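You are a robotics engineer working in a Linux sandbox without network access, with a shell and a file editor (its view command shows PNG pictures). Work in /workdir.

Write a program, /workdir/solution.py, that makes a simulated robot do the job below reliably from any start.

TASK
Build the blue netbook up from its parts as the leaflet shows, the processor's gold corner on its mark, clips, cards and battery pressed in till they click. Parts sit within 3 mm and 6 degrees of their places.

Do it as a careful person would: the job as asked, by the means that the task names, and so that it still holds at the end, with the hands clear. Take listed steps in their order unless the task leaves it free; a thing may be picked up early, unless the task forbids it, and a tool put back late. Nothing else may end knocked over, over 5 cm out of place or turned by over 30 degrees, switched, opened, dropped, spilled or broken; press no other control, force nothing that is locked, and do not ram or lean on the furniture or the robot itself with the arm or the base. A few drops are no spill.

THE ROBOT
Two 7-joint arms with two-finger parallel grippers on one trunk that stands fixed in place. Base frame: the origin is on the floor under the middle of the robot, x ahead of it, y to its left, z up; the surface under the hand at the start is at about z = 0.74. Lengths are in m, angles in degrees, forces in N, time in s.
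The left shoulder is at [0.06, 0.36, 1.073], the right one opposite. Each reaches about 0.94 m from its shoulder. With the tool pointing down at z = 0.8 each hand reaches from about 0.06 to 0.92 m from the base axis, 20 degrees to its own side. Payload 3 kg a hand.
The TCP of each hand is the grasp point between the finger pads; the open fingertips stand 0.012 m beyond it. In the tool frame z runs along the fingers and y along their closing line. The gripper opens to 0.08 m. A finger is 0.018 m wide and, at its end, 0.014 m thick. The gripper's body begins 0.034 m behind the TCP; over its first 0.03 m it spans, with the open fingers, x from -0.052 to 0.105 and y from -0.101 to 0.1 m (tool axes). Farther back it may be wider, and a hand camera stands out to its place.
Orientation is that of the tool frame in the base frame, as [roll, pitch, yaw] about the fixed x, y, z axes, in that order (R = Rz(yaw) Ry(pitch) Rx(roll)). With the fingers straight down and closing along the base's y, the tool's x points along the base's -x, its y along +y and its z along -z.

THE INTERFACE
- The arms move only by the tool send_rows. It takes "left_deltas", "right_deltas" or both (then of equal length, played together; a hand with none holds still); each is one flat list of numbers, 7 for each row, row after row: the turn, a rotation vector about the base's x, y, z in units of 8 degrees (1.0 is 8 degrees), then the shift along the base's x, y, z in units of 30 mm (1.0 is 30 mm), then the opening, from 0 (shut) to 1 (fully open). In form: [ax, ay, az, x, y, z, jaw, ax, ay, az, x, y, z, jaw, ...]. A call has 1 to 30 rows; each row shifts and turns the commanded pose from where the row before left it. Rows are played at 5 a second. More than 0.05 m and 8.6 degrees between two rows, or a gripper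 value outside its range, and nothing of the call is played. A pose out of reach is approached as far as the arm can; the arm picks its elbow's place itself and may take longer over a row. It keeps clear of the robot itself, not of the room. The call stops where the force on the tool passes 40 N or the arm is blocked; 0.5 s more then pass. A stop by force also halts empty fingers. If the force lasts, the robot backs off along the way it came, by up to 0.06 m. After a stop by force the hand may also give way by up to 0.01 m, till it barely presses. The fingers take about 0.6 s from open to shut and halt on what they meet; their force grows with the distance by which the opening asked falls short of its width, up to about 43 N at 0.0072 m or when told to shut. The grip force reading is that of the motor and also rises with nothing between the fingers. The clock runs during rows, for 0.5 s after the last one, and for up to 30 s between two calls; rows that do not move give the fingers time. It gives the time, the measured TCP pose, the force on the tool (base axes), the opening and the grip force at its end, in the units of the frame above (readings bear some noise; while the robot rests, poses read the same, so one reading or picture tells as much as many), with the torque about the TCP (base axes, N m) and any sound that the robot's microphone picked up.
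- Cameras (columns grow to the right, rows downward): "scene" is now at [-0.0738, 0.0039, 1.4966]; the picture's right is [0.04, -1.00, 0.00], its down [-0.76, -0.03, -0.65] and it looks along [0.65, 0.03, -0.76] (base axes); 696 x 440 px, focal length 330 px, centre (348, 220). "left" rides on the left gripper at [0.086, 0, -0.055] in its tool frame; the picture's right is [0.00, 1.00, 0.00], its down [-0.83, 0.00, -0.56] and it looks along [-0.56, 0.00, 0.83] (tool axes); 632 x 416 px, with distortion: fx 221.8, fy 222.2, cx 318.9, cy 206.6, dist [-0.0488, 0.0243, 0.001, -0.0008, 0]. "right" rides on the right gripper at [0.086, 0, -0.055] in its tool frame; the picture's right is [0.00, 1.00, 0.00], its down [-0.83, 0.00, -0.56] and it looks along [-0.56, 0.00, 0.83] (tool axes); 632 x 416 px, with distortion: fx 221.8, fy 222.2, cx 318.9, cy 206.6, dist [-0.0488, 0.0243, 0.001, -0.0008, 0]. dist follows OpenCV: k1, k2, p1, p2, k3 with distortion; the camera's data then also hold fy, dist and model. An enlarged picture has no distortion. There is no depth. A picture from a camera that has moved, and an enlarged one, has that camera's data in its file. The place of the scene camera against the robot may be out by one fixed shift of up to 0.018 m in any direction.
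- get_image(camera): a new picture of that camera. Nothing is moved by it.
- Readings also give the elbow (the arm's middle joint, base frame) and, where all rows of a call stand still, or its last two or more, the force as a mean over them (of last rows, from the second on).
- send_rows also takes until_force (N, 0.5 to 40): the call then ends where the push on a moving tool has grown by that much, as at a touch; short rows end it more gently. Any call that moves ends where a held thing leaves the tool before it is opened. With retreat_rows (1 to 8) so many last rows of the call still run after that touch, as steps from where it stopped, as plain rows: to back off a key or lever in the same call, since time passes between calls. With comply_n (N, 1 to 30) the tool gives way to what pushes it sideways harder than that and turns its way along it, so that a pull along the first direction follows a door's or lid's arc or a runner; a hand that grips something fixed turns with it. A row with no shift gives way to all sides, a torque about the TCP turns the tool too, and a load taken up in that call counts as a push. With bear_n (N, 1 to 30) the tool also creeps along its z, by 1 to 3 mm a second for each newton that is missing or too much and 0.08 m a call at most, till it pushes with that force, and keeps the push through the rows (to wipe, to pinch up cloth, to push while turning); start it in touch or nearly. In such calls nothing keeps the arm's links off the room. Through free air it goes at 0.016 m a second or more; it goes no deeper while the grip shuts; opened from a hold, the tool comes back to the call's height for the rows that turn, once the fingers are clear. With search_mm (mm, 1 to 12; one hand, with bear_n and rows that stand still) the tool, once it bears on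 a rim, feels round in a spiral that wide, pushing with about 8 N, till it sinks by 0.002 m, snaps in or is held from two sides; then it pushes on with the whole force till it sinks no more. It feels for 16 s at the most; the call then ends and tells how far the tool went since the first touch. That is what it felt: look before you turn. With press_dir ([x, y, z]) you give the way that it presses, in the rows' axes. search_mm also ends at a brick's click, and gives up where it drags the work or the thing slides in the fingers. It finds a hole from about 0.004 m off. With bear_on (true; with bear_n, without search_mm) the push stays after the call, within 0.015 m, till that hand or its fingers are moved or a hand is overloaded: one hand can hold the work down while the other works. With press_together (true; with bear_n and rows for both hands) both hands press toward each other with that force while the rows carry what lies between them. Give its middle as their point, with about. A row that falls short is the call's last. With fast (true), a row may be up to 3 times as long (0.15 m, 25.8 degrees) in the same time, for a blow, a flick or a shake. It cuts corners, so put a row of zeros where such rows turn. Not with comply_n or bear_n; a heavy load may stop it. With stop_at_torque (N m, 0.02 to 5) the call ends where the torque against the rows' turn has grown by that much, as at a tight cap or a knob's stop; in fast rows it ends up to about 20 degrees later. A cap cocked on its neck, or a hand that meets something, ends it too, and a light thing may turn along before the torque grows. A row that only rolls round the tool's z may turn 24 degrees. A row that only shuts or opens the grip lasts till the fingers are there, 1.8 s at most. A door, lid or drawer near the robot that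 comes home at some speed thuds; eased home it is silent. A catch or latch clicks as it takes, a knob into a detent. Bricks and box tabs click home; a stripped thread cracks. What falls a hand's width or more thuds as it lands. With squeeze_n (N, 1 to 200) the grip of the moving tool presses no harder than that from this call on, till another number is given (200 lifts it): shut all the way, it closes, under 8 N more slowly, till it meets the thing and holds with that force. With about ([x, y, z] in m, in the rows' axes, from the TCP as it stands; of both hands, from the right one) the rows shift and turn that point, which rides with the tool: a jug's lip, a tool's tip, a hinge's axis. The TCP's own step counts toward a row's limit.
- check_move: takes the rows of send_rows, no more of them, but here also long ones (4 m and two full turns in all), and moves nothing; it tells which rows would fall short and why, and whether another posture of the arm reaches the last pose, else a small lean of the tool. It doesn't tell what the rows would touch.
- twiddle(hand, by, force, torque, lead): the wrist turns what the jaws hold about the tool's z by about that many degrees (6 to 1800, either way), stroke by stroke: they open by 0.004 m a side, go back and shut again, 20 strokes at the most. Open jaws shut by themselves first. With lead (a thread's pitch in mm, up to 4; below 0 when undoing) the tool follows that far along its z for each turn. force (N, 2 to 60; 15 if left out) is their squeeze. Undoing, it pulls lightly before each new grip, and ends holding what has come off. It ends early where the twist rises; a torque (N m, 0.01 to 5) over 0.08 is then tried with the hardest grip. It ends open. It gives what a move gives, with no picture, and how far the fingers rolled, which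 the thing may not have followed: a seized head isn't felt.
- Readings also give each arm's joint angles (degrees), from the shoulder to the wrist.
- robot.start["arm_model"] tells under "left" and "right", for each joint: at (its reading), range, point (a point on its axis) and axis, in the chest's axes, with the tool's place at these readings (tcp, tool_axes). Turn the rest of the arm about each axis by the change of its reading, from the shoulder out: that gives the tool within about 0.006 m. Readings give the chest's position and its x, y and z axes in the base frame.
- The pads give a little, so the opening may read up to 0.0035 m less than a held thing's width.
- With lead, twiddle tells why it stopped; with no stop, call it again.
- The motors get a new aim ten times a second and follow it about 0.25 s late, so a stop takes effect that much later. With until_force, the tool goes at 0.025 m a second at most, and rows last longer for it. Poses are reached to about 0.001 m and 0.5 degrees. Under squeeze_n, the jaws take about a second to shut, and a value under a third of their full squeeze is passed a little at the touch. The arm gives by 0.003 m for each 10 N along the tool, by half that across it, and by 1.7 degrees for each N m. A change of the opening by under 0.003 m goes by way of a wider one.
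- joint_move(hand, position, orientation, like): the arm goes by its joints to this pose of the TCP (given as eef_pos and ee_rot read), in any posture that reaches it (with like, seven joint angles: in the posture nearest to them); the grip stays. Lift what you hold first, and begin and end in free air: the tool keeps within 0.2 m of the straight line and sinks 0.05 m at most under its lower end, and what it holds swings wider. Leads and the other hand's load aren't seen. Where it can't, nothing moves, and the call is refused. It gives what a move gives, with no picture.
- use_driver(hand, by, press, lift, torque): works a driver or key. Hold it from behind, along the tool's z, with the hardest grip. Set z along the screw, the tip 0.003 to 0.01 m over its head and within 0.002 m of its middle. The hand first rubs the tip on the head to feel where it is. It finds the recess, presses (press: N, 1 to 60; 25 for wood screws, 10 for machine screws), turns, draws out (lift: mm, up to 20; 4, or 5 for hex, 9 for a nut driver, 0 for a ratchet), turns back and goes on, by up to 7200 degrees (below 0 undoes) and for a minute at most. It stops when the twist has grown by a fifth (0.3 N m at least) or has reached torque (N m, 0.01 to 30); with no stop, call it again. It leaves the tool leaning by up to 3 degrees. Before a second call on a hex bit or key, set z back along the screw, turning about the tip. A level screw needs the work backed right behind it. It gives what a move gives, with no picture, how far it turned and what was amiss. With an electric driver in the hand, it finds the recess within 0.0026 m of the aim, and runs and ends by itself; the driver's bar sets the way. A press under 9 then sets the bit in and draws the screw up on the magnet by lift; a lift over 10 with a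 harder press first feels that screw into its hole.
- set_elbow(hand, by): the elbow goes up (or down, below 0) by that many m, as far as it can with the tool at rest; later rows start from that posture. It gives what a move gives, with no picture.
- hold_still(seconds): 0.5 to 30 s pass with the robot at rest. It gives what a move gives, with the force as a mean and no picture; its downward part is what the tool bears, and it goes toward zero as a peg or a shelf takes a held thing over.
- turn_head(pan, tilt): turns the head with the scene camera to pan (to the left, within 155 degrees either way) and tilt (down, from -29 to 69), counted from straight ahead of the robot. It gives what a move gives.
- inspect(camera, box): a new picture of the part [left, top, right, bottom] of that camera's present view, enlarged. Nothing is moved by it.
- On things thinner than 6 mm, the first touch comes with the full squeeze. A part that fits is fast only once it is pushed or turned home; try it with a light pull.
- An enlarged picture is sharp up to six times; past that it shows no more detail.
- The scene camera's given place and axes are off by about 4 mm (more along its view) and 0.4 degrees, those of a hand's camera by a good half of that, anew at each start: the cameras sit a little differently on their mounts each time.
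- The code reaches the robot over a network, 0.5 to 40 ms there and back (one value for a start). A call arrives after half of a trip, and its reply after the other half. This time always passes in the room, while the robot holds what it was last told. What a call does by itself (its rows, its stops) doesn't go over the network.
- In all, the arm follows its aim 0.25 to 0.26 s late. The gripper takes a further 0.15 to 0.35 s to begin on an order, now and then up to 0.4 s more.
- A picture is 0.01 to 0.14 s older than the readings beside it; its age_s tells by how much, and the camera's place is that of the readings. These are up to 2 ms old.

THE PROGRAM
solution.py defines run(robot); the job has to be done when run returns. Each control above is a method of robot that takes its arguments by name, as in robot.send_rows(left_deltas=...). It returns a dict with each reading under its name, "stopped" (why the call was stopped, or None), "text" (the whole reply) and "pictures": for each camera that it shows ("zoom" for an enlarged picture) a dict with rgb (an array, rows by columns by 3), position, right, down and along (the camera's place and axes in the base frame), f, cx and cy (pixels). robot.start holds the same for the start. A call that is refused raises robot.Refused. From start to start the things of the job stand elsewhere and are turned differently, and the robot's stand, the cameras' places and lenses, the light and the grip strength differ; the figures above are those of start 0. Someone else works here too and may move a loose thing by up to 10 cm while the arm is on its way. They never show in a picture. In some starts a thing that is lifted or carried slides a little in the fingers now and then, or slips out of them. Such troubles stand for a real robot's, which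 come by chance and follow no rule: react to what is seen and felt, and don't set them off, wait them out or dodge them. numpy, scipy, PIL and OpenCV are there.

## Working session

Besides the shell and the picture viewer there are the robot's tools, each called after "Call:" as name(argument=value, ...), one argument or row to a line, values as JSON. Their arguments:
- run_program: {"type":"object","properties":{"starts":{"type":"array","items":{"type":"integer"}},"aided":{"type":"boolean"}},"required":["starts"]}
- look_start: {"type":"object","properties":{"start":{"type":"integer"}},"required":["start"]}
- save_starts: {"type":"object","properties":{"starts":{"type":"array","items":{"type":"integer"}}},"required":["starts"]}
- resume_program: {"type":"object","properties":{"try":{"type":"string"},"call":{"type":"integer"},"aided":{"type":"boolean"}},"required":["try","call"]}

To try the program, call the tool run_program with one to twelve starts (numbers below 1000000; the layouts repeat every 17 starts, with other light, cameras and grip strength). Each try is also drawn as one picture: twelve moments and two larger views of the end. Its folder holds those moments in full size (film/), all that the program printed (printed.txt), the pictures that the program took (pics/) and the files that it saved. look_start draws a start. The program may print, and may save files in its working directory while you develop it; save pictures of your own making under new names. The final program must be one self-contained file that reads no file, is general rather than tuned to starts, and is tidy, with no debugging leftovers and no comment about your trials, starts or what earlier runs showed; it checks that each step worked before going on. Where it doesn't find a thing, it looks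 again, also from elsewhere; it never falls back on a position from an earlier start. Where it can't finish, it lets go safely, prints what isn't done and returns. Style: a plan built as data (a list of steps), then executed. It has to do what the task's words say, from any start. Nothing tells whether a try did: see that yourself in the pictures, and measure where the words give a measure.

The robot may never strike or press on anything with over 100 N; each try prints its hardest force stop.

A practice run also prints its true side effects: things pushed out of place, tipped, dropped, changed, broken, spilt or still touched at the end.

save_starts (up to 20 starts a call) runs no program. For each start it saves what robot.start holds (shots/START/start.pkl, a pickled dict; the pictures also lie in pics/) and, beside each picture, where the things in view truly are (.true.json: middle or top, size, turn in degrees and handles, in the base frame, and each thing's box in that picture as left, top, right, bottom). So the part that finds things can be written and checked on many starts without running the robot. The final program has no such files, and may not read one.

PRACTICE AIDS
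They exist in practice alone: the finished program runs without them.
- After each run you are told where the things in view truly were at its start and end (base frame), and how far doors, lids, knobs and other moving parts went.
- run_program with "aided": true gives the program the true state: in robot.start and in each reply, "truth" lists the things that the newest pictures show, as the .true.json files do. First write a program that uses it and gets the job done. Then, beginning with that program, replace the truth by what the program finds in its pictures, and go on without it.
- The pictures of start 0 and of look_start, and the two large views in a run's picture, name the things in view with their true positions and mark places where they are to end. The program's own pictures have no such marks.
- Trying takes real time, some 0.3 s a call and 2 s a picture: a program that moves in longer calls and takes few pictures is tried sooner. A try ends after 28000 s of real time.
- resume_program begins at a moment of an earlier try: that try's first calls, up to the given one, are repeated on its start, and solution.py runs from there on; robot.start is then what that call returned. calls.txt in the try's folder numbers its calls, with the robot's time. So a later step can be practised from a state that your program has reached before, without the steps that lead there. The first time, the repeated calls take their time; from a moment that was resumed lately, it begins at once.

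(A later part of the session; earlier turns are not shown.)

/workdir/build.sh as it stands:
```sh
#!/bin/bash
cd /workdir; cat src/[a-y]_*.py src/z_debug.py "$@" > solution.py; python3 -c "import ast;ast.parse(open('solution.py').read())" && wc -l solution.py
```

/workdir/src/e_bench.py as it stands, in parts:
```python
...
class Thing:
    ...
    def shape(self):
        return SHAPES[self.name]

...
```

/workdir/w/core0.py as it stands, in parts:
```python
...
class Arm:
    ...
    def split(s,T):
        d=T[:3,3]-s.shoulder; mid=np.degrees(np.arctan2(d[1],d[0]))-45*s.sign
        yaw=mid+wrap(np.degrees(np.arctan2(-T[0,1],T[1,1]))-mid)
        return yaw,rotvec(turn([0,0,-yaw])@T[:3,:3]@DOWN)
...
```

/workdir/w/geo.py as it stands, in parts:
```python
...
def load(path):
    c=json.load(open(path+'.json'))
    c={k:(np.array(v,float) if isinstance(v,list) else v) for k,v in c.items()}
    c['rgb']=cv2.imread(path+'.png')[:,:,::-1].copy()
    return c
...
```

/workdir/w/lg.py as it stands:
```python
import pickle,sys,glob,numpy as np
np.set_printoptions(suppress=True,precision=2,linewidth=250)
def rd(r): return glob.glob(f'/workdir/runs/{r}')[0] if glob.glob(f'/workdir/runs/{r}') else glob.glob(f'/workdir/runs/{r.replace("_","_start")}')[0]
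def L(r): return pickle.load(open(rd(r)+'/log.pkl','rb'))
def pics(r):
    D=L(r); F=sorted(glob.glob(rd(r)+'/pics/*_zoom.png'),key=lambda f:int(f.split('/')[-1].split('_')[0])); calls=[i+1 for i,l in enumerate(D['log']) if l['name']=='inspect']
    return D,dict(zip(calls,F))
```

```bash
cd /workdir && cp solution.py old/final1.py && ./build.sh && cat w/data.py | head -40; ls runs/022_start38/pics | wc -l; ls runs/022_start39/pics | wc -l
```

```text
1568 solution.py
import glob,pickle,json,cv2,numpy as np
from geo import load
def survey(i):
    d=[x for x in glob.glob(f'/workdir/runs/00[89]_start{i}')][0]
    L=[l for l in pickle.load(open(d+'/log.pkl','rb')) if 'pic' in l]
    F=sorted(glob.glob(d+'/pics/*_zoom.png')); out={}
    for l,f in zip(L,F): out[l['side'][0]+l['tag']]=dict(load(f[:-4]),tool=l['pose'])
    for k,f in enumerate(F[len(L):]): out[f'scene{k}']=load(f[:-4])
    return out
def truth(i): return json.load(open(f'/workdir/shots/{i}/pics/000_scene.true.json'))['things']
def grid(name,ims,cols):
    H=max(i.shape[0] for i in ims);W=max(i.shape[1] for i in ims)
    rows=-(-len(ims)//cols); g=np.zeros((rows*H,cols*W,3),np.uint8)
    for k,im in enumerate(ims): g[k//cols*H:k//cols*H+im.shape[0],k%cols*W:k%cols*W+im.shape[1]]=im
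    cv2.imwrite('/workdir/w/'+name+'.png',g[:,:,::-1])
1004
638
```

Call:
run_program(
  starts=[38,39,42],
)

```text
start 38: the program ran to its end; ended at 1131 s after 807 calls; force stops 0; side effects: none; picture: runs/023_start38/film.png
truly, at the start (base frame, m): blue netbook chassis middle [0.588, 0.1, 0.753], turned -90.0 degrees; green main board middle [0.746, 0.248, 0.758], turned -97.0 degrees; netbook processor middle [0.659, -0.107, 0.753], turned -100.0 degrees; blower fan middle [0.686, 0.457, 0.745], turned 173.0 degrees; blower fan middle [0.703, 0.292, 0.745], turned -103.0 degrees; copper heat sink middle [0.472, 0.387, 0.745], turned -89.0 degrees; purple usb board middle [0.639, -0.222, 0.755], turned -100.0 degrees; yellow clock cell middle [0.649, -0.165, 0.753], turned -100.0 degrees; grey netbook speaker middle [0.788, -0.119, 0.745], turned 179.0 degrees; grey netbook speaker middle [0.804, -0.267, 0.745], turned -129.0 degrees; red retaining clip middle [0.458, 0.118, 0.743], turned 91.0 degrees; red retaining clip middle [0.85, -0.184, 0.743], turned 126.0 degrees; blue memory module middle [0.545, -0.098, 0.753], turned -100.0 degrees; blue memory module middle [0.529, -0.191, 0.753], turned -100.0 degrees; black storage card middle [0.602, -0.105, 0.753], turned -100.0 degrees; red wireless card middle [0.586, -0.194, 0.753], turned -100.0 degrees
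truly, at the end (base frame, m): blue netbook chassis middle [0.594, 0.103, 0.753], turned -89.0 degrees; green main board middle [0.584, 0.103, 0.758], turned -89.0 degrees; netbook processor middle [0.584, 0.103, 0.757], turned -90.0 degrees; blower fan middle [0.641, 0.064, 0.755], turned -89.0 degrees; blower fan middle [0.64, 0.143, 0.755], turned -90.0 degrees; copper heat sink middle [0.624, 0.103, 0.757], turned -89.0 degrees; purple usb board middle [0.657, 0.207, 0.76], turned -89.0 degrees; yellow clock cell middle [0.627, 0.205, 0.76], turned -70.0 degrees; grey netbook speaker middle [0.527, 0.207, 0.755], turned 91.0 degrees; grey netbook speaker middle [0.529, -0.003, 0.755], turned -89.0 degrees; red retaining clip middle [0.584, 0.129, 0.764], turned 152.0 degrees; red retaining clip middle [0.584, 0.077, 0.764], turned -114.0 degrees; blue memory module middle [0.589, 0.173, 0.758], turned -89.0 degrees; blue memory module middle [0.591, 0.033, 0.758], turned -90.0 degrees; black storage card middle [0.661, 0.003, 0.762], turned -90.0 degrees; red wireless card middle [0.63, 0.002, 0.762], turned -90.0 degrees
All the parts are in.
real 2125 cpu 224 calls 807

start 39: the program ran to its end; ended at 1281 s after 907 calls; force stops 0; side effects: none; picture: runs/023_start39/film.png
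truly, at the start (base frame, m): blue netbook chassis middle [0.5, 0.038, 0.753], turned -164.0 degrees; green main board middle [0.717, 0.084, 0.754], turned 92.0 degrees; netbook processor middle [0.635, -0.169, 0.753], turned -83.0 degrees; blower fan middle [0.67, 0.396, 0.745], turned -161.0 degrees; blower fan middle [0.664, 0.282, 0.745], turned -61.0 degrees; copper heat sink middle [0.514, 0.331, 0.746], turned -135.0 degrees; purple usb board middle [0.648, -0.284, 0.755], turned -83.0 degrees; yellow clock cell middle [0.641, -0.226, 0.753], turned -83.0 degrees; grey netbook speaker middle [0.726, -0.221, 0.745], turned 23.0 degrees; grey netbook speaker middle [0.832, -0.27, 0.745], turned -10.0 degrees; red retaining clip middle [0.437, -0.123, 0.743], turned 74.0 degrees; red retaining clip middle [0.779, -0.219, 0.743], turned -66.0 degrees; blue memory module middle [0.523, -0.193, 0.753], turned -83.0 degrees; blue memory module middle [0.533, -0.286, 0.753], turned -83.0 degrees; black storage card middle [0.579, -0.183, 0.753], turned -83.0 degrees; red wireless card middle [0.589, -0.273, 0.753], turned -83.0 degrees
truly, at the end (base frame, m): blue netbook chassis middle [0.504, 0.04, 0.753], turned -163.0 degrees; green main board middle [0.501, 0.05, 0.758], turned -163.0 degrees; netbook processor middle [0.501, 0.05, 0.757], turned -163.0 degrees; blower fan middle [0.479, -0.016, 0.755], turned -163.0 degrees; blower fan middle [0.555, 0.007, 0.755], turned -164.0 degrees; copper heat sink middle [0.513, 0.011, 0.757], turned -163.0 degrees; purple usb board middle [0.62, 0.008, 0.76], turned -163.0 degrees; yellow clock cell middle [0.611, 0.037, 0.76], turned -36.0 degrees; grey netbook speaker middle [0.586, 0.133, 0.755], turned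 -164.0 degrees; grey netbook speaker middle [0.384, 0.073, 0.755], turned 17.0 degrees; red retaining clip middle [0.526, 0.057, 0.764], turned 121.0 degrees; red retaining clip middle [0.476, 0.042, 0.764], turned -20.0 degrees; blue memory module middle [0.57, 0.064, 0.758], turned -163.0 degrees; blue memory module middle [0.436, 0.024, 0.758], turned -163.0 degrees; black storage card middle [0.426, -0.052, 0.762], turned -163.0 degrees; red wireless card middle [0.417, -0.022, 0.762], turned -163.0 degrees
Setback: the memory module slipped out of the fingers.
All the parts are in.
real 2380 cpu 290 calls 907

start 42: the program ran to its end; ended at 1290 s after 900 calls; force stops 0; side effects: none; picture: runs/023_start42/film.png
truly, at the start (base frame, m): blue netbook chassis middle [0.553, 0.11, 0.753], turned -96.0 degrees; green main board middle [0.748, 0.116, 0.758], turned 78.0 degrees; netbook processor middle [0.687, -0.118, 0.753], turned -86.0 degrees; blower fan middle [0.857, 0.384, 0.745], turned 21.0 degrees; blower fan middle [0.666, 0.346, 0.745], turned -95.0 degrees; copper heat sink middle [0.498, 0.376, 0.749], turned -93.0 degrees; purple usb board middle [0.695, -0.234, 0.755], turned -86.0 degrees; yellow clock cell middle [0.691, -0.176, 0.753], turned -86.0 degrees; grey netbook speaker middle [0.822, -0.192, 0.745], turned -73.0 degrees; grey netbook speaker middle [0.749, -0.005, 0.745], turned 174.0 degrees; red retaining clip middle [0.689, -0.065, 0.743], turned 172.0 degrees; blue memory module middle [0.574, -0.138, 0.753], turned -86.0 degrees; blue memory module middle [0.581, -0.232, 0.753], turned -86.0 degrees; black storage card middle [0.631, -0.131, 0.753], turned -86.0 degrees; red wireless card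 middle [0.637, -0.22, 0.753], turned -86.0 degrees; slim netbook battery middle [0.759, 0.407, 0.745], turned -84.0 degrees
truly, at the end (base frame, m): blue netbook chassis middle [0.559, 0.11, 0.753], turned -96.0 degrees; green main board middle [0.549, 0.112, 0.758], turned -96.0 degrees; netbook processor middle [0.55, 0.112, 0.757], turned -96.0 degrees; blower fan middle [0.601, 0.066, 0.755], turned -96.0 degrees; blower fan middle [0.61, 0.145, 0.755], turned -96.0 degrees; copper heat sink middle [0.589, 0.107, 0.757], turned -97.0 degrees; purple usb board middle [0.634, 0.205, 0.76], turned -96.0 degrees; yellow clock cell middle [0.604, 0.208, 0.76], turned -62.0 degrees; grey netbook speaker middle [0.505, 0.222, 0.755], turned -96.0 degrees; grey netbook speaker middle [0.482, 0.013, 0.755], turned -96.0 degrees; red retaining clip middle [0.552, 0.137, 0.764], turned 60.0 degrees; red retaining clip middle [0.546, 0.086, 0.764], turned -109.0 degrees; blue memory module middle [0.563, 0.18, 0.758], turned -96.0 degrees; blue memory module middle [0.547, 0.041, 0.758], turned -96.0 degrees; black storage card middle [0.613, 0.003, 0.762], turned -96.0 degrees; red wireless card middle [0.582, 0.006, 0.762], turned -97.0 degrees
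All the parts are in.
real 2339 cpu 262 calls 900
```

```bash
cd /workdir/w && ls ../runs/022_start38/pics | head -8; cat ../runs/022_start38/pics/500_zoom.json | head -c 700; echo; cat > pl.py <<'E'
# pl.py run a b [step]: list pictures
from lg import *
import json
def plist(r):
    F=sorted(glob.glob(rd(r)+'/pics/*_zoom.png'),key=lambda f:int(f.split('/')[-1].split('_')[0]))
    C=[l.split() for l in open(rd(r)+'/calls.txt') if 'inspect' in l]
    return [(int(f.split('/')[-1].split('_')[0]),int(c[0]),float(c[1]),f,json.load(open(f[:-4]+'.json'))) for f,c in zip(F,C)]
if __name__=='__main__':
    a,b=map(int,sys.argv[2:4])
    for k,(n,c,t,f,j) in enumerate(plist(sys.argv[1])):
        if a<=k<=b: print(k,'call',c,'t',int(t),(np.array(j['position'])*1000).round().astype(int),'f',int(j['f']))
E
python3 pl.py 022_38 84 150 | awk '{printf "%s | ", $0; if (NR%3==0) print ""}'
```

```text
000_left.json
000_left.png
000_right.json
000_right.png
000_scene.json
000_scene.png
004_zoom.json
004_zoom.png

84 call 274 t 410 [368 126 868] f 1103 | 85 call 278 t 417 [528 160 841] f 1102 | 86 call 287 t 429 [578 215 854] f 225 | 
87 call 288 t 429 [578 215 854] f 1067 | 88 call 291 t 433 [578 210 844] f 216 | 89 call 292 t 433 [578 210 844] f 996 | 
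90 call 302 t 446 [628 172 901] f 1011 | 91 call 303 t 446 [628 172 901] f 281 | 92 call 306 t 450 [520 160 902] f 1099 | 
93 call 307 t 450 [520 160 902] f 280 | 94 call 313 t 462 [ 748 -217  852] f 1056 | 95 call 316 t 466 [ 799 -280  851] f 1020 | 
96 call 320 t 470 [ 784 -250  824] f 1104 | 97 call 329 t 486 [670  53 841] f 216 | 98 call 330 t 486 [670  53 841] f 1091 | 
99 call 333 t 489 [668  53 827] f 216 | 100 call 334 t 489 [668  53 827] f 1083 | 101 call 341 t 500 [642  47 901] f 950 | 
102 call 342 t 500 [642  47 901] f 276 | 103 call 345 t 504 [531  27 901] f 1059 | 104 call 346 t 504 [531  27 901] f 272 | 
105 call 349 t 509 [ 592    0 1025] f 388 | 106 call 352 t 514 [ 506   88 1026] f 390 | 107 call 355 t 522 [554 131 897] f 997 | 
108 call 356 t 522 [554 131 897] f 290 | 109 call 359 t 527 [535  23 900] f 910 | 110 call 360 t 527 [535  23 900] f 271 | 
111 call 363 t 532 [ 595   -4 1022] f 390 | 112 call 366 t 536 [ 509   83 1020] f 388 | 113 call 369 t 547 [554 132 900] f 998 | 
114 call 370 t 547 [554 132 900] f 290 | 115 call 373 t 551 [535  22 899] f 902 | 116 call 374 t 551 [535  22 899] f 271 | 
117 call 380 t 562 [ 493  100 1090] f 216 | 118 call 383 t 568 [ 619  198 1091] f 230 | 119 call 386 t 581 [ 488  341 1098] f 216 | 
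120 call 387 t 581 [ 488  341 1098] f 428 | 121 call 388 t 581 [ 488  341 1098] f 427 | 122 call 391 t 583 [ 523  304 1098] f 216 | 
123 call 394 t 586 [ 681  343 1103] f 216 | 124 call 395 t 586 [ 681  343 1103] f 428 | 125 call 396 t 586 [ 681  343 1103] f 427 | 
126 call 399 t 588 [ 715  307 1103] f 216 | 127 call 402 t 592 [ 541  280 1099] f 216 | 128 call 405 t 594 [ 540  231 1099] f 216 | 
129 call 411 t 604 [ 489 -341 1100] f 216 | 130 call 412 t 604 [ 489 -341 1100] f 428 | 131 call 413 t 604 [ 489 -341 1100] f 427 | 
132 call 416 t 607 [ 524 -307 1099] f 216 | 133 call 419 t 610 [ 679 -339 1101] f 216 | 134 call 420 t 610 [ 679 -339 1101] f 428 | 
135 call 421 t 610 [ 679 -339 1101] f 427 | 136 call 424 t 613 [ 716 -304 1100] f 216 | 137 call 427 t 616 [ 541 -282 1101] f 216 | 
138 call 430 t 619 [ 541 -232 1101] f 216 | 139 call 433 t 653 [ 534 -304  901] f 949 | 140 call 436 t 657 [ 507 -412  905] f 929 | 
141 call 439 t 662 [ 567 -442 1027] f 393 | 142 call 442 t 667 [ 485 -349 1027] f 383 | 143 call 445 t 675 [ 533 -298  912] f 1002 | 
144 call 448 t 679 [ 511 -405  912] f 980 | 145 call 451 t 684 [ 567 -435 1038] f 397 | 146 call 454 t 689 [ 488 -343 1036] f 385 | 
147 call 457 t 697 [ 534 -299  910] f 1042 | 148 call 460 t 702 [ 509 -405  912] f 1060 | 149 call 466 t 711 [ 493  103 1091] f 216 | 
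150 call 469 t 715 [ 619  196 1089] f 227 | cat: ../runs/022_start38/pics/500_zoom.json: No such file or directory
```

```bash
cd /workdir/w && cat > sheet.py <<'E'
# sheet.py run cols scale k k k...
from pl import *
import cv2
P=plist(sys.argv[1]); cols=int(sys.argv[2]); sc=float(sys.argv[3]); ims=[]
for k in map(int,sys.argv[4:]):
    im=cv2.resize(cv2.imread(P[k][3]),None,fx=sc,fy=sc,interpolation=cv2.INTER_AREA); cv2.putText(im,f'{k} c{P[k][1]}',(4,16),0,0.55,(0,255,255),2); ims.append(im)
H=max(i.shape[0] for i in ims);W=max(i.shape[1] for i in ims); g=np.zeros((-(-len(ims)//cols)*H,cols*W,3),np.uint8)
for k,im in enumerate(ims): g[k//cols*H:k//cols*H+im.shape[0],k%cols*W:k%cols*W+im.shape[1]]=im
cv2.imwrite('a.png',g)
E
python3 sheet.py 022_38 3 0.7 96 98 100 101 103 105 107 109 139; sed -n 320,345p ../runs/022_start38/calls.txt | tr '\n' ';'
```

```text
320 470.3 s inspect;321 471.9 s send_rows;322 474.2 s send_rows;323 476.1 s send_rows;324 477.2 s send_rows;325 478.1 s send_rows;326 483.8 s send_rows;327 485.0 s set_elbow;328 486.1 s hold_still;329 486.1 s inspect;330 486.1 s inspect;331 488.6 s send_rows;332 489.7 s hold_still;333 489.7 s inspect;334 489.7 s inspect;335 493.7 s send_rows;336 495.2 s send_rows;337 496.5 s send_rows;338 498.0 s send_rows;339 499.0 s send_rows;340 500.0 s hold_still;341 500.0 s inspect;342 500.1 s inspect;343 503.6 s send_rows;344 504.7 s hold_still;345 504.7 s inspect;
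```

View /workdir/w/a.png

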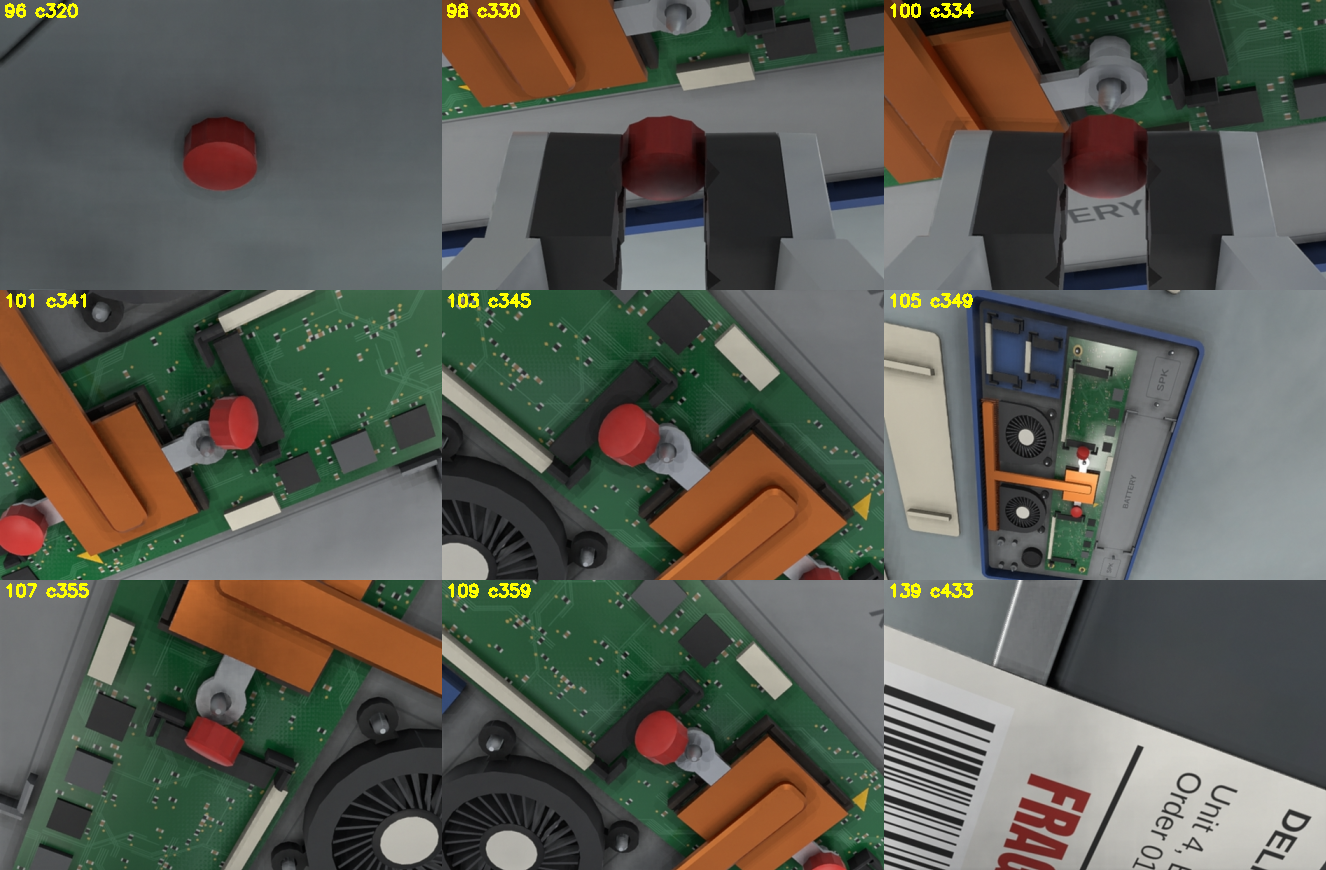

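```bash
cd /workdir/w && python3 - <<'E'
import glob,re
for f in sorted(glob.glob('/workdir/runs/02[013]_start*/notes.txt')+glob.glob('/workdir/runs/016_start*/notes.txt')):
    part=None; out=[]
    for l in open(f):
        w=l.split()
        if len(w)<3: continue
        if w[2]=='STEP':
            part=w[3]
            if part=='clip': out.append('|')
        elif part=='clip':
            n=[float(x) for x in re.findall(r'-?\d+\.?\d*(?:e-?\d+)?',l)][2:]
            if w[2]=='lower': out.append('L%.1f/%.1f(%.1f,%.1f)%s'%(n[0],n[3],n[1],n[2],('s%d'%n[-1]) if f.split('/')[-2][:3]>='021' else ''))
            elif w[2] in('touch','slid','SETBACK'): out.append(w[2])
            elif w[2]=='move': out.append('t%d'%n[-3])
    print(f.split('/')[-2][:3],f.split('/')[-2][9:],' '.join(out))
E
python3 pl.py 022_39 140 215 | awk '{printf "%s | ", $0; if (NR%3==0) print ""}'
```

```text
016 1 | t0 L0.0/0.3(0.1,0.2) | SETBACK t8 L0.0/0.6(0.0,0.1)
016 11 | t0 L0.0/1.2(-0.6,0.2) L0.0/1.1(-0.5,0.3) | t8 L0.0/1.8(0.7,0.6) L0.0/0.6(0.1,0.5)
016 16 | t0 L0.0/1.0(0.4,0.4) L0.0/1.0(0.3,0.3) touch | t8 L0.0/0.5(0.6,-0.1)
016 4 | t0 L0.0/0.7(0.1,-0.1) | t8 L0.0/0.6(-0.1,-0.2)
016 7 | t0 L0.0/0.6(-0.6,-0.0) | t0 L0.0/0.4(-0.3,0.5)
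016 8 | t0 L0.0/1.1(0.0,0.1) L0.0/0.7(-0.0,-0.4) | t0 L0.0/0.9(-0.1,-0.1)
020 0 | t0 L0.0/1.9(-0.2,-0.6) L0.0/0.7(-0.4,-0.4) | t0 L0.0/0.7(-0.5,-0.0)
020 12 | t0 L0.0/0.6(-0.4,-0.3) | t0 L0.0/0.6(0.0,0.1)
020 2 | t0 L0.0/1.0(0.3,-0.2) L0.0/0.9(0.3,-0.0) | t8 L0.0/0.8(-0.5,-0.5)
020 3 
020 5 | t0 L0.0/1.3(-0.5,-0.3) L0.0/0.6(-0.1,0.0) | t0 L0.0/1.1(-0.7,-1.0) L0.0/1.1(-0.7,-1.0)
020 9 | t0 L0.0/0.5(0.2,0.4) | t0 L0.0/0.7(0.4,-0.1)
021 20 | t0 L0.0/0.7(0.1,-0.4)s1 | t15 L0.0/0.9(0.6,1.2)s2 L0.0/0.5(0.6,1.0)s2
021 23 | t0 L0.0/0.6(-0.5,-0.2)s1 | t0 L0.0/0.4(-0.4,0.1)s2
021 24 | t0 L0.0/0.5(-0.1,-0.1)s1 | t0 L0.0/0.7(-0.5,0.2)s2
021 27 | t0 L0.0/0.7(-0.4,-0.2)s1 | t0 L0.0/0.5(-0.1,-0.3)s2
021 30 | t0 L0.0/0.8(-0.4,0.8)s1 | t0 L0.0/0.7(-1.0,-0.1)s2
021 32 | t0 L0.0/0.9(0.8,0.3)s1 | t8 L0.0/0.8(-0.7,-0.0)s2
023 38 | t0 L0.0/0.8(0.3,-0.6)s1 | t8 L0.0/1.0(0.1,-0.6)s2
023 39 | t0 L0.0/0.6(-0.4,0.6)s1 | t0 L0.0/1.7(0.8,0.0)s1 L0.0/0.7(-0.0,0.0)s2
023 42 | t0 L0.0/0.7(-0.1,0.1)s1 | t0 L0.0/0.4(-0.7,0.2)s2
140 call 478 t 687 [450 -53 917] f 875 | 141 call 479 t 687 [450 -53 917] f 304 | 142 call 482 t 691 [357  35 917] f 578 | 
143 call 483 t 691 [357  35 917] f 265 | 144 call 486 t 698 [ 601 -202  898] f 819 | 145 call 489 t 703 [ 520 -286  900] f 1004 | 
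146 call 493 t 709 [ 581 -188  849] f 1102 | 147 call 504 t 728 [498   1 851] f 216 | 148 call 505 t 728 [498   1 851] f 950 | 
149 call 508 t 731 [499   1 833] f 216 | 150 call 509 t 731 [499   1 833] f 961 | 151 call 517 t 742 [483 -50 908] f 757 | 
152 call 518 t 742 [483 -50 908] f 314 | 153 call 521 t 747 [369 -76 909] f 756 | 154 call 522 t 747 [369 -76 909] f 306 | 
155 call 531 t 760 [428 -92 910] f 990 | 156 call 532 t 760 [428 -92 910] f 359 | 157 call 535 t 764 [344 -13 910] f 789 | 
158 call 536 t 764 [344 -13 910] f 269 | 159 call 539 t 770 [ 575 -110  903] f 808 | 160 call 542 t 774 [ 514 -211  902] f 848 | 
161 call 546 t 780 [ 588 -266  851] f 919 | 162 call 556 t 794 [ 365   -3 1012] f 351 | 163 call 559 t 799 [ 401 -128 1013] f 362 | 
164 call 562 t 821 [ 474 -121  914] f 848 | 165 call 563 t 821 [ 474 -121  914] f 282 | 166 call 566 t 826 [360 -79 915] f 769 | 
167 call 567 t 826 [360 -79 915] f 366 | 168 call 577 t 848 [ 494 -160  915] f 782 | 169 call 580 t 853 [ 373 -165  914] f 714 | 
170 call 583 t 857 [ 435 -199 1036] f 385 | 171 call 586 t 862 [ 357  -98 1035] f 363 | 172 call 589 t 879 [378   0 914] f 1093 | 
173 call 590 t 879 [378   0 914] f 364 | 174 call 593 t 884 [ 359 -117  913] f 696 | 175 call 594 t 884 [ 359 -117  913] f 368 | 
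176 call 597 t 889 [ 409   52 1091] f 216 | 177 call 600 t 894 [ 521  -55 1090] f 217 | 178 call 603 t 905 [ 478 -142  912] f 713 | 
179 call 604 t 905 [ 478 -142  912] f 295 | 180 call 607 t 909 [ 359 -157  914] f 756 | 181 call 608 t 909 [ 359 -157  914] f 381 | 
182 call 611 t 914 [ 397   24 1090] f 216 | 183 call 614 t 919 [ 510  -87 1089] f 216 | 184 call 619 t 934 [ 490  339 1104] f 216 | 
185 call 620 t 934 [ 490  339 1104] f 428 | 186 call 621 t 934 [ 490  339 1104] f 427 | 187 call 624 t 936 [ 526  304 1102] f 216 | 
188 call 627 t 939 [ 679  338 1098] f 216 | 189 call 628 t 939 [ 679  338 1098] f 428 | 190 call 629 t 939 [ 679  338 1098] f 427 | 
191 call 632 t 941 [ 714  305 1097] f 216 | 192 call 635 t 944 [ 541  279 1101] f 216 | 193 call 638 t 946 [ 541  228 1101] f 216 | 
194 call 644 t 957 [ 489 -337 1099] f 216 | 195 call 645 t 957 [ 489 -337 1099] f 428 | 196 call 646 t 957 [ 489 -337 1099] f 427 | 
197 call 649 t 959 [ 526 -303 1098] f 216 | 198 call 652 t 962 [ 681 -340 1102] f 216 | 199 call 653 t 962 [ 681 -340 1102] f 428 | 
200 call 654 t 962 [ 681 -340 1102] f 427 | 201 call 657 t 964 [ 717 -306 1102] f 216 | 202 call 660 t 967 [ 539 -279 1100] f 216 | 
203 call 663 t 970 [ 540 -231 1099] f 216 | 204 call 666 t 1003 [400 -67 915] f 881 | 205 call 669 t 1008 [ 442 -182  915] f 745 | 
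206 call 672 t 1012 [ 508 -172 1036] f 352 | 207 call 675 t 1017 [ 387 -136 1037] f 362 | 208 call 678 t 1035 [341 -33 915] f 749 | 
209 call 679 t 1035 [341 -33 915] f 271 | 210 call 682 t 1040 [ 397 -141  915] f 731 | 211 call 683 t 1040 [ 397 -141  915] f 323 | 
212 call 692 t 1060 [512 -87 912] f 783 | 213 call 693 t 1060 [512 -87 912] f 280 | 214 call 696 t 1065 [394 -71 911] f 788 | 
215 call 697 t 1065 [394 -71 911] f 271 | 
```

```bash
cd /workdir/w && python3 sheet.py 022_39 3 0.7 162 164 166 168 171 172 174 178 204 208 210 214; sed -n 546,600p ../runs/022_start39/calls.txt | awk '{printf "%s %s %s; ",$1,$2,substr($4,1,4)}'
```

```text
546 780.4 insp; 547 782.6 send; 548 783.3 send; 549 785.6 send; 550 786.7 send; 551 787.8 send; 552 788.5 send; 553 791.5 send; 554 793.7 send; 555 794.7 hold; 556 794.7 insp; 557 798.3 send; 558 799.3 hold; 559 799.3 insp; 560 820.6 send; 561 821.6 hold; 562 821.6 insp; 563 821.6 insp; 564 825.2 send; 565 826.2 hold; 566 826.2 insp; 567 826.3 insp; 568 834.4 send; 569 835.1 send; 570 835.8 send; 571 836.5 send; 572 839.0 send; 573 844.5 send; 574 845.8 send; 575 847.5 send; 576 848.5 hold; 577 848.5 insp; 578 852.1 send; 579 853.1 hold; 580 853.1 insp; 581 856.5 send; 582 857.5 hold; 583 857.5 insp; 584 861.1 send; 585 862.1 hold; 586 862.1 insp; 587 878.8 send; 588 879.8 hold; 589 879.8 insp; 590 879.9 insp; 591 883.4 send; 592 884.4 hold; 593 884.4 insp; 594 884.4 insp; 595 888.8 send; 596 889.8 hold; 597 889.8 insp; 598 893.4 send; 599 894.4 hold; 600 894.4 insp; 
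```

View /workdir/w/a.png

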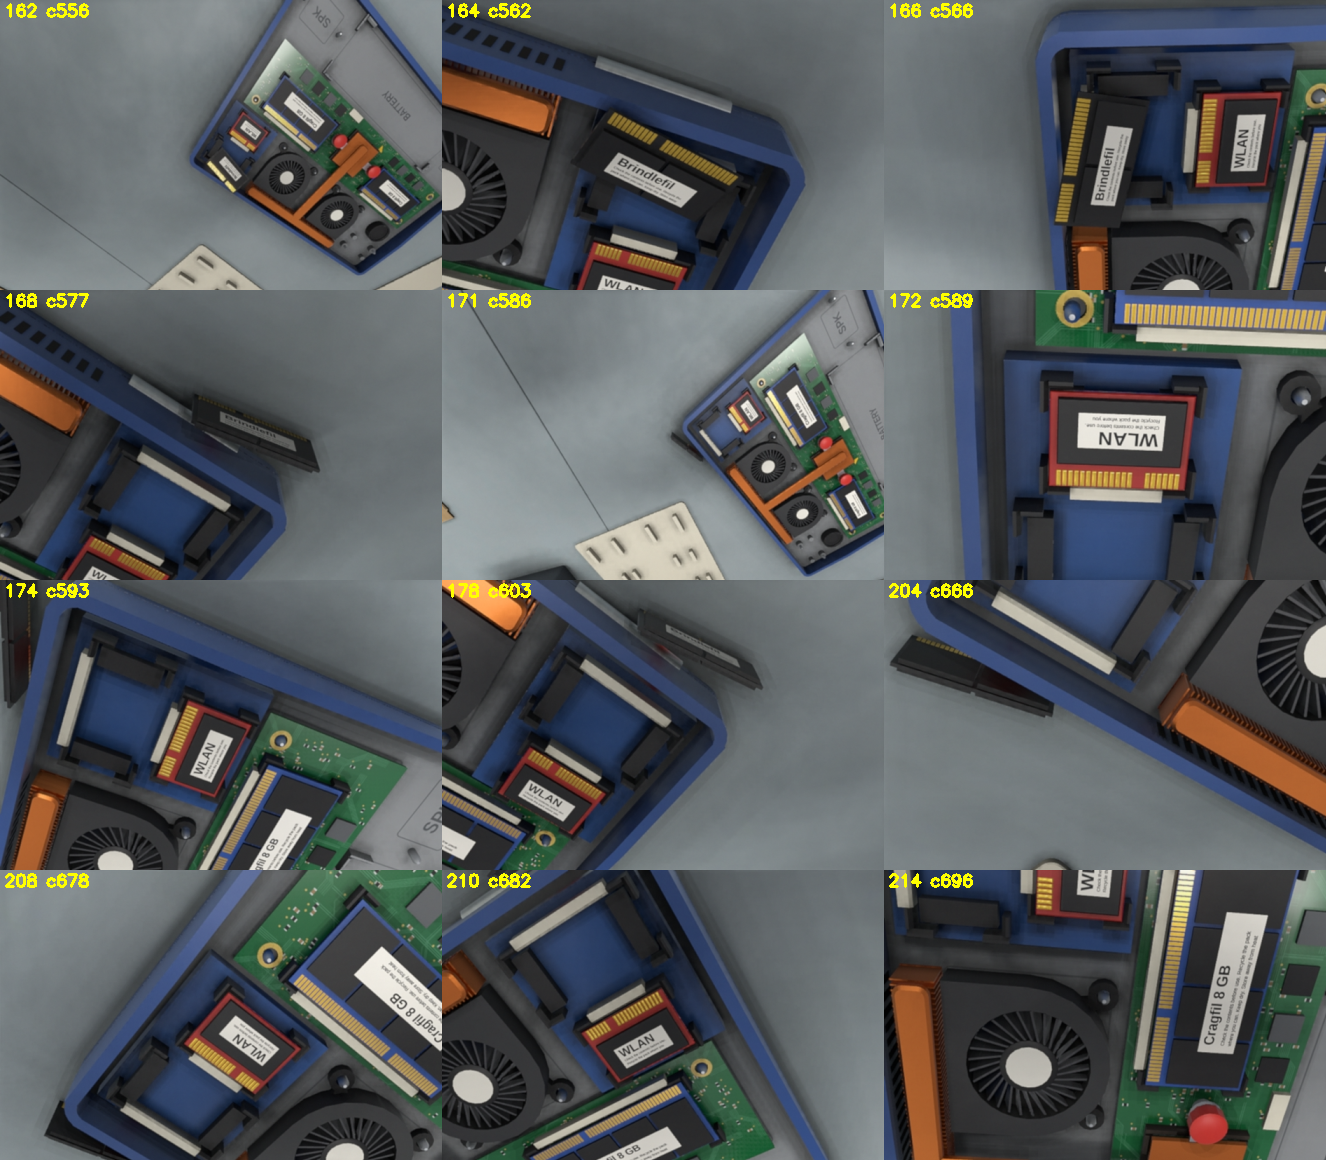

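```bash
cd /workdir && cat > solution.py <<'E'
import numpy as np
def run(robot):
    s = robot.start
    for k in ('right_eef_pos','right_ee_rot','right_contact_force','right_width','right_grip_force','heard','stopped'): print(k, s.get(k))
    robot.inspect(camera='right', box=[253,160,380,244])
    robot.inspect(camera='right', box=[200,120,440,278])
    for k in range(4):
        r = robot.send_rows(right_deltas=[0,0,0,0,0,-1/30,0]*2, until_force=8)
        print(r['right_eef_pos'], r['right_contact_force'], r['right_width'], r.get('heard'), r['stopped'])
        robot.inspect(camera='right', box=[253,160,380,244])
        if r.get('heard'): break
E
cat w/t27.py | head -70
```

```text
from t14 import *
from scipy.optimize import linprog
import multiprocessing as mp
def settle(b,t,x,y,yaw,rng):
    S=t.shape; pts=np.vstack([b.obstacles(t,500),level_grid(np.arange(x-90,x+90,4),np.arange(y-90,y+90,4),740).reshape(-1,3)])
    for _ in range(12):
        P=at(x,y,0,yaw)@at(*-S.middle[:2]); q=apply(inv(P),pts); m=(np.abs(q[:,:2]-S.middle[:2])<(S.high-S.low)[:2]/2).all(1); q=q[m]
        if KINDS[t.name].turns==ROUND: q=q[norm(q[:,:2],axis=1)<S.radius]
        A=np.c_[q[:,:2]-S.middle[:2],np.ones(len(q))]; r=linprog([0,0,1],A_ub=-A,b_ub=-q[:,2],bounds=[(-2,2),(-2,2),(None,None)]).x
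        g=norm(r[:2])
        if g<0.55: break
        d=turn([0,0,yaw])[:2,:2]@(-r[:2]/g)*3; x+=d[0]; y+=d[1]
    else: return None
    ax=np.array([r[1],-r[0],0])/(g+1e-9)*np.degrees(np.arctan(g))
    return at(x,y,r[2],yaw)@twist([0,0,0,*ax])@at(*-S.middle[:2],-S.low[2])
def job(i):
    b=bench(i); rng=np.random.default_rng(i); out=[]
    for step in PLAN:
        base=next(t for t in b.things if t.name==step.base); loose=[t for t in b.things if t.name==step.part and not t.built_in]
        if not loose: continue
        t=loose[0]; goal=base.pose@at(*step.seat); p0=t.pose
        if step.part not in('main board','heat sink','battery'):
          for _ in range(2):
            d=p0[:2,3]-goal[:2,3]; xy=goal[:2,3]+d/norm(d)*rng.uniform(0,1)**1.5*90+rng.normal(0,10,2)
            p=settle(b,t,*xy,yaw_of(goal)+rng.normal(0,35),rng)
            if p is None: continue
            t.pose=p; miss=inv(goal)@p
            res='seat' if norm(miss[:2,3])<6 and norm(turn_of(miss[:3,:3]))<15 else 'pick' if b.picks(t,p) else 'pinch' if hasattr(b,'pinch') and b.pinch(t) else 'drag' if b.drag(t) else 'NONE'
            out.append((i,step.part,res,(inv(b.chassis.pose)@p)[:3,3].round(),round(tilt_of(p))))
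        t.pose,t.built_in=goal,True
    return out
if __name__=='__main__':
    with mp.Pool(2) as pool: R=sum(pool.map(job,map(int,sys.argv[1:])),[])
    print(Counter(r[2] for r in R))
    for r in sorted(R,key=lambda r:r[1]):
        if r[2]=='NONE': print(r)
```

Call:
resume_program(
  try="022_start38",
  call=336,
)

```text
start 38: the program ran to its end; ended at 492 s after 6 calls; force stops 0; side effects: lt sink is still touched; lt clip1 is still touched; picture: runs/024_start38/film.png
truly, at the start (base frame, m): blue netbook chassis middle [0.588, 0.1, 0.753], turned -90.0 degrees; green main board middle [0.746, 0.248, 0.758], turned -97.0 degrees; netbook processor middle [0.659, -0.107, 0.753], turned -100.0 degrees; blower fan middle [0.686, 0.457, 0.745], turned 173.0 degrees; blower fan middle [0.703, 0.292, 0.745], turned -103.0 degrees; copper heat sink middle [0.472, 0.387, 0.745], turned -89.0 degrees; purple usb board middle [0.639, -0.222, 0.755], turned -100.0 degrees; yellow clock cell middle [0.649, -0.165, 0.753], turned -100.0 degrees; grey netbook speaker middle [0.788, -0.119, 0.745], turned 179.0 degrees; grey netbook speaker middle [0.804, -0.267, 0.745], turned -129.0 degrees; red retaining clip middle [0.458, 0.118, 0.743], turned 91.0 degrees; red retaining clip middle [0.85, -0.184, 0.743], turned 126.0 degrees; blue memory module middle [0.545, -0.098, 0.753], turned -100.0 degrees; blue memory module middle [0.529, -0.191, 0.753], turned -100.0 degrees; black storage card middle [0.602, -0.105, 0.753], turned -100.0 degrees; red wireless card middle [0.586, -0.194, 0.753], turned -100.0 degrees
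truly, at the end (base frame, m): blue netbook chassis middle [0.589, 0.101, 0.753], turned -90.0 degrees; green main board middle [0.579, 0.101, 0.758], turned -90.0 degrees; netbook processor middle [0.579, 0.101, 0.757], turned -90.0 degrees; blower fan middle [0.636, 0.062, 0.755], turned -89.0 degrees; blower fan middle [0.636, 0.141, 0.755], turned -90.0 degrees; copper heat sink middle [0.619, 0.102, 0.757], turned -90.0 degrees; purple usb board middle [0.639, -0.222, 0.755], turned -100.0 degrees; yellow clock cell middle [0.649, -0.165, 0.753], turned -100.0 degrees; grey netbook speaker middle [0.788, -0.119, 0.745], turned 179.0 degrees; grey netbook speaker middle [0.804, -0.267, 0.745], turned -129.0 degrees; red retaining clip middle [0.578, 0.127, 0.764], turned 152.0 degrees; red retaining clip middle [0.579, 0.075, 0.764], turned -114.0 degrees; blue memory module middle [0.545, -0.098, 0.753], turned -100.0 degrees; blue memory module middle [0.529, -0.191, 0.753], turned -100.0 degrees; black storage card middle [0.602, -0.105, 0.753], turned -100.0 degrees; red wireless card middle [0.586, -0.194, 0.753], turned -100.0 degrees
right_eef_pos [0.5774, 0.0752, 0.7757]
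right_ee_rot [179.9, 7.1, -14.9]
right_contact_force [-0.5, -1.2, 1.4]
right_width 0.0113
right_grip_force 18.5
heard None
stopped stopped in row 4 (right hand): the force on the tool changed by as much as was asked; the commanded pose now lies on the row's line, as far along as the tool got
[0.5774, 0.0753, 0.7755] [-0.3, 0.5, 3.3] 0.0113 None None
[0.5778, 0.0751, 0.7743] [-1.4, 0.9, 5.3] 0.0113 snap None
```

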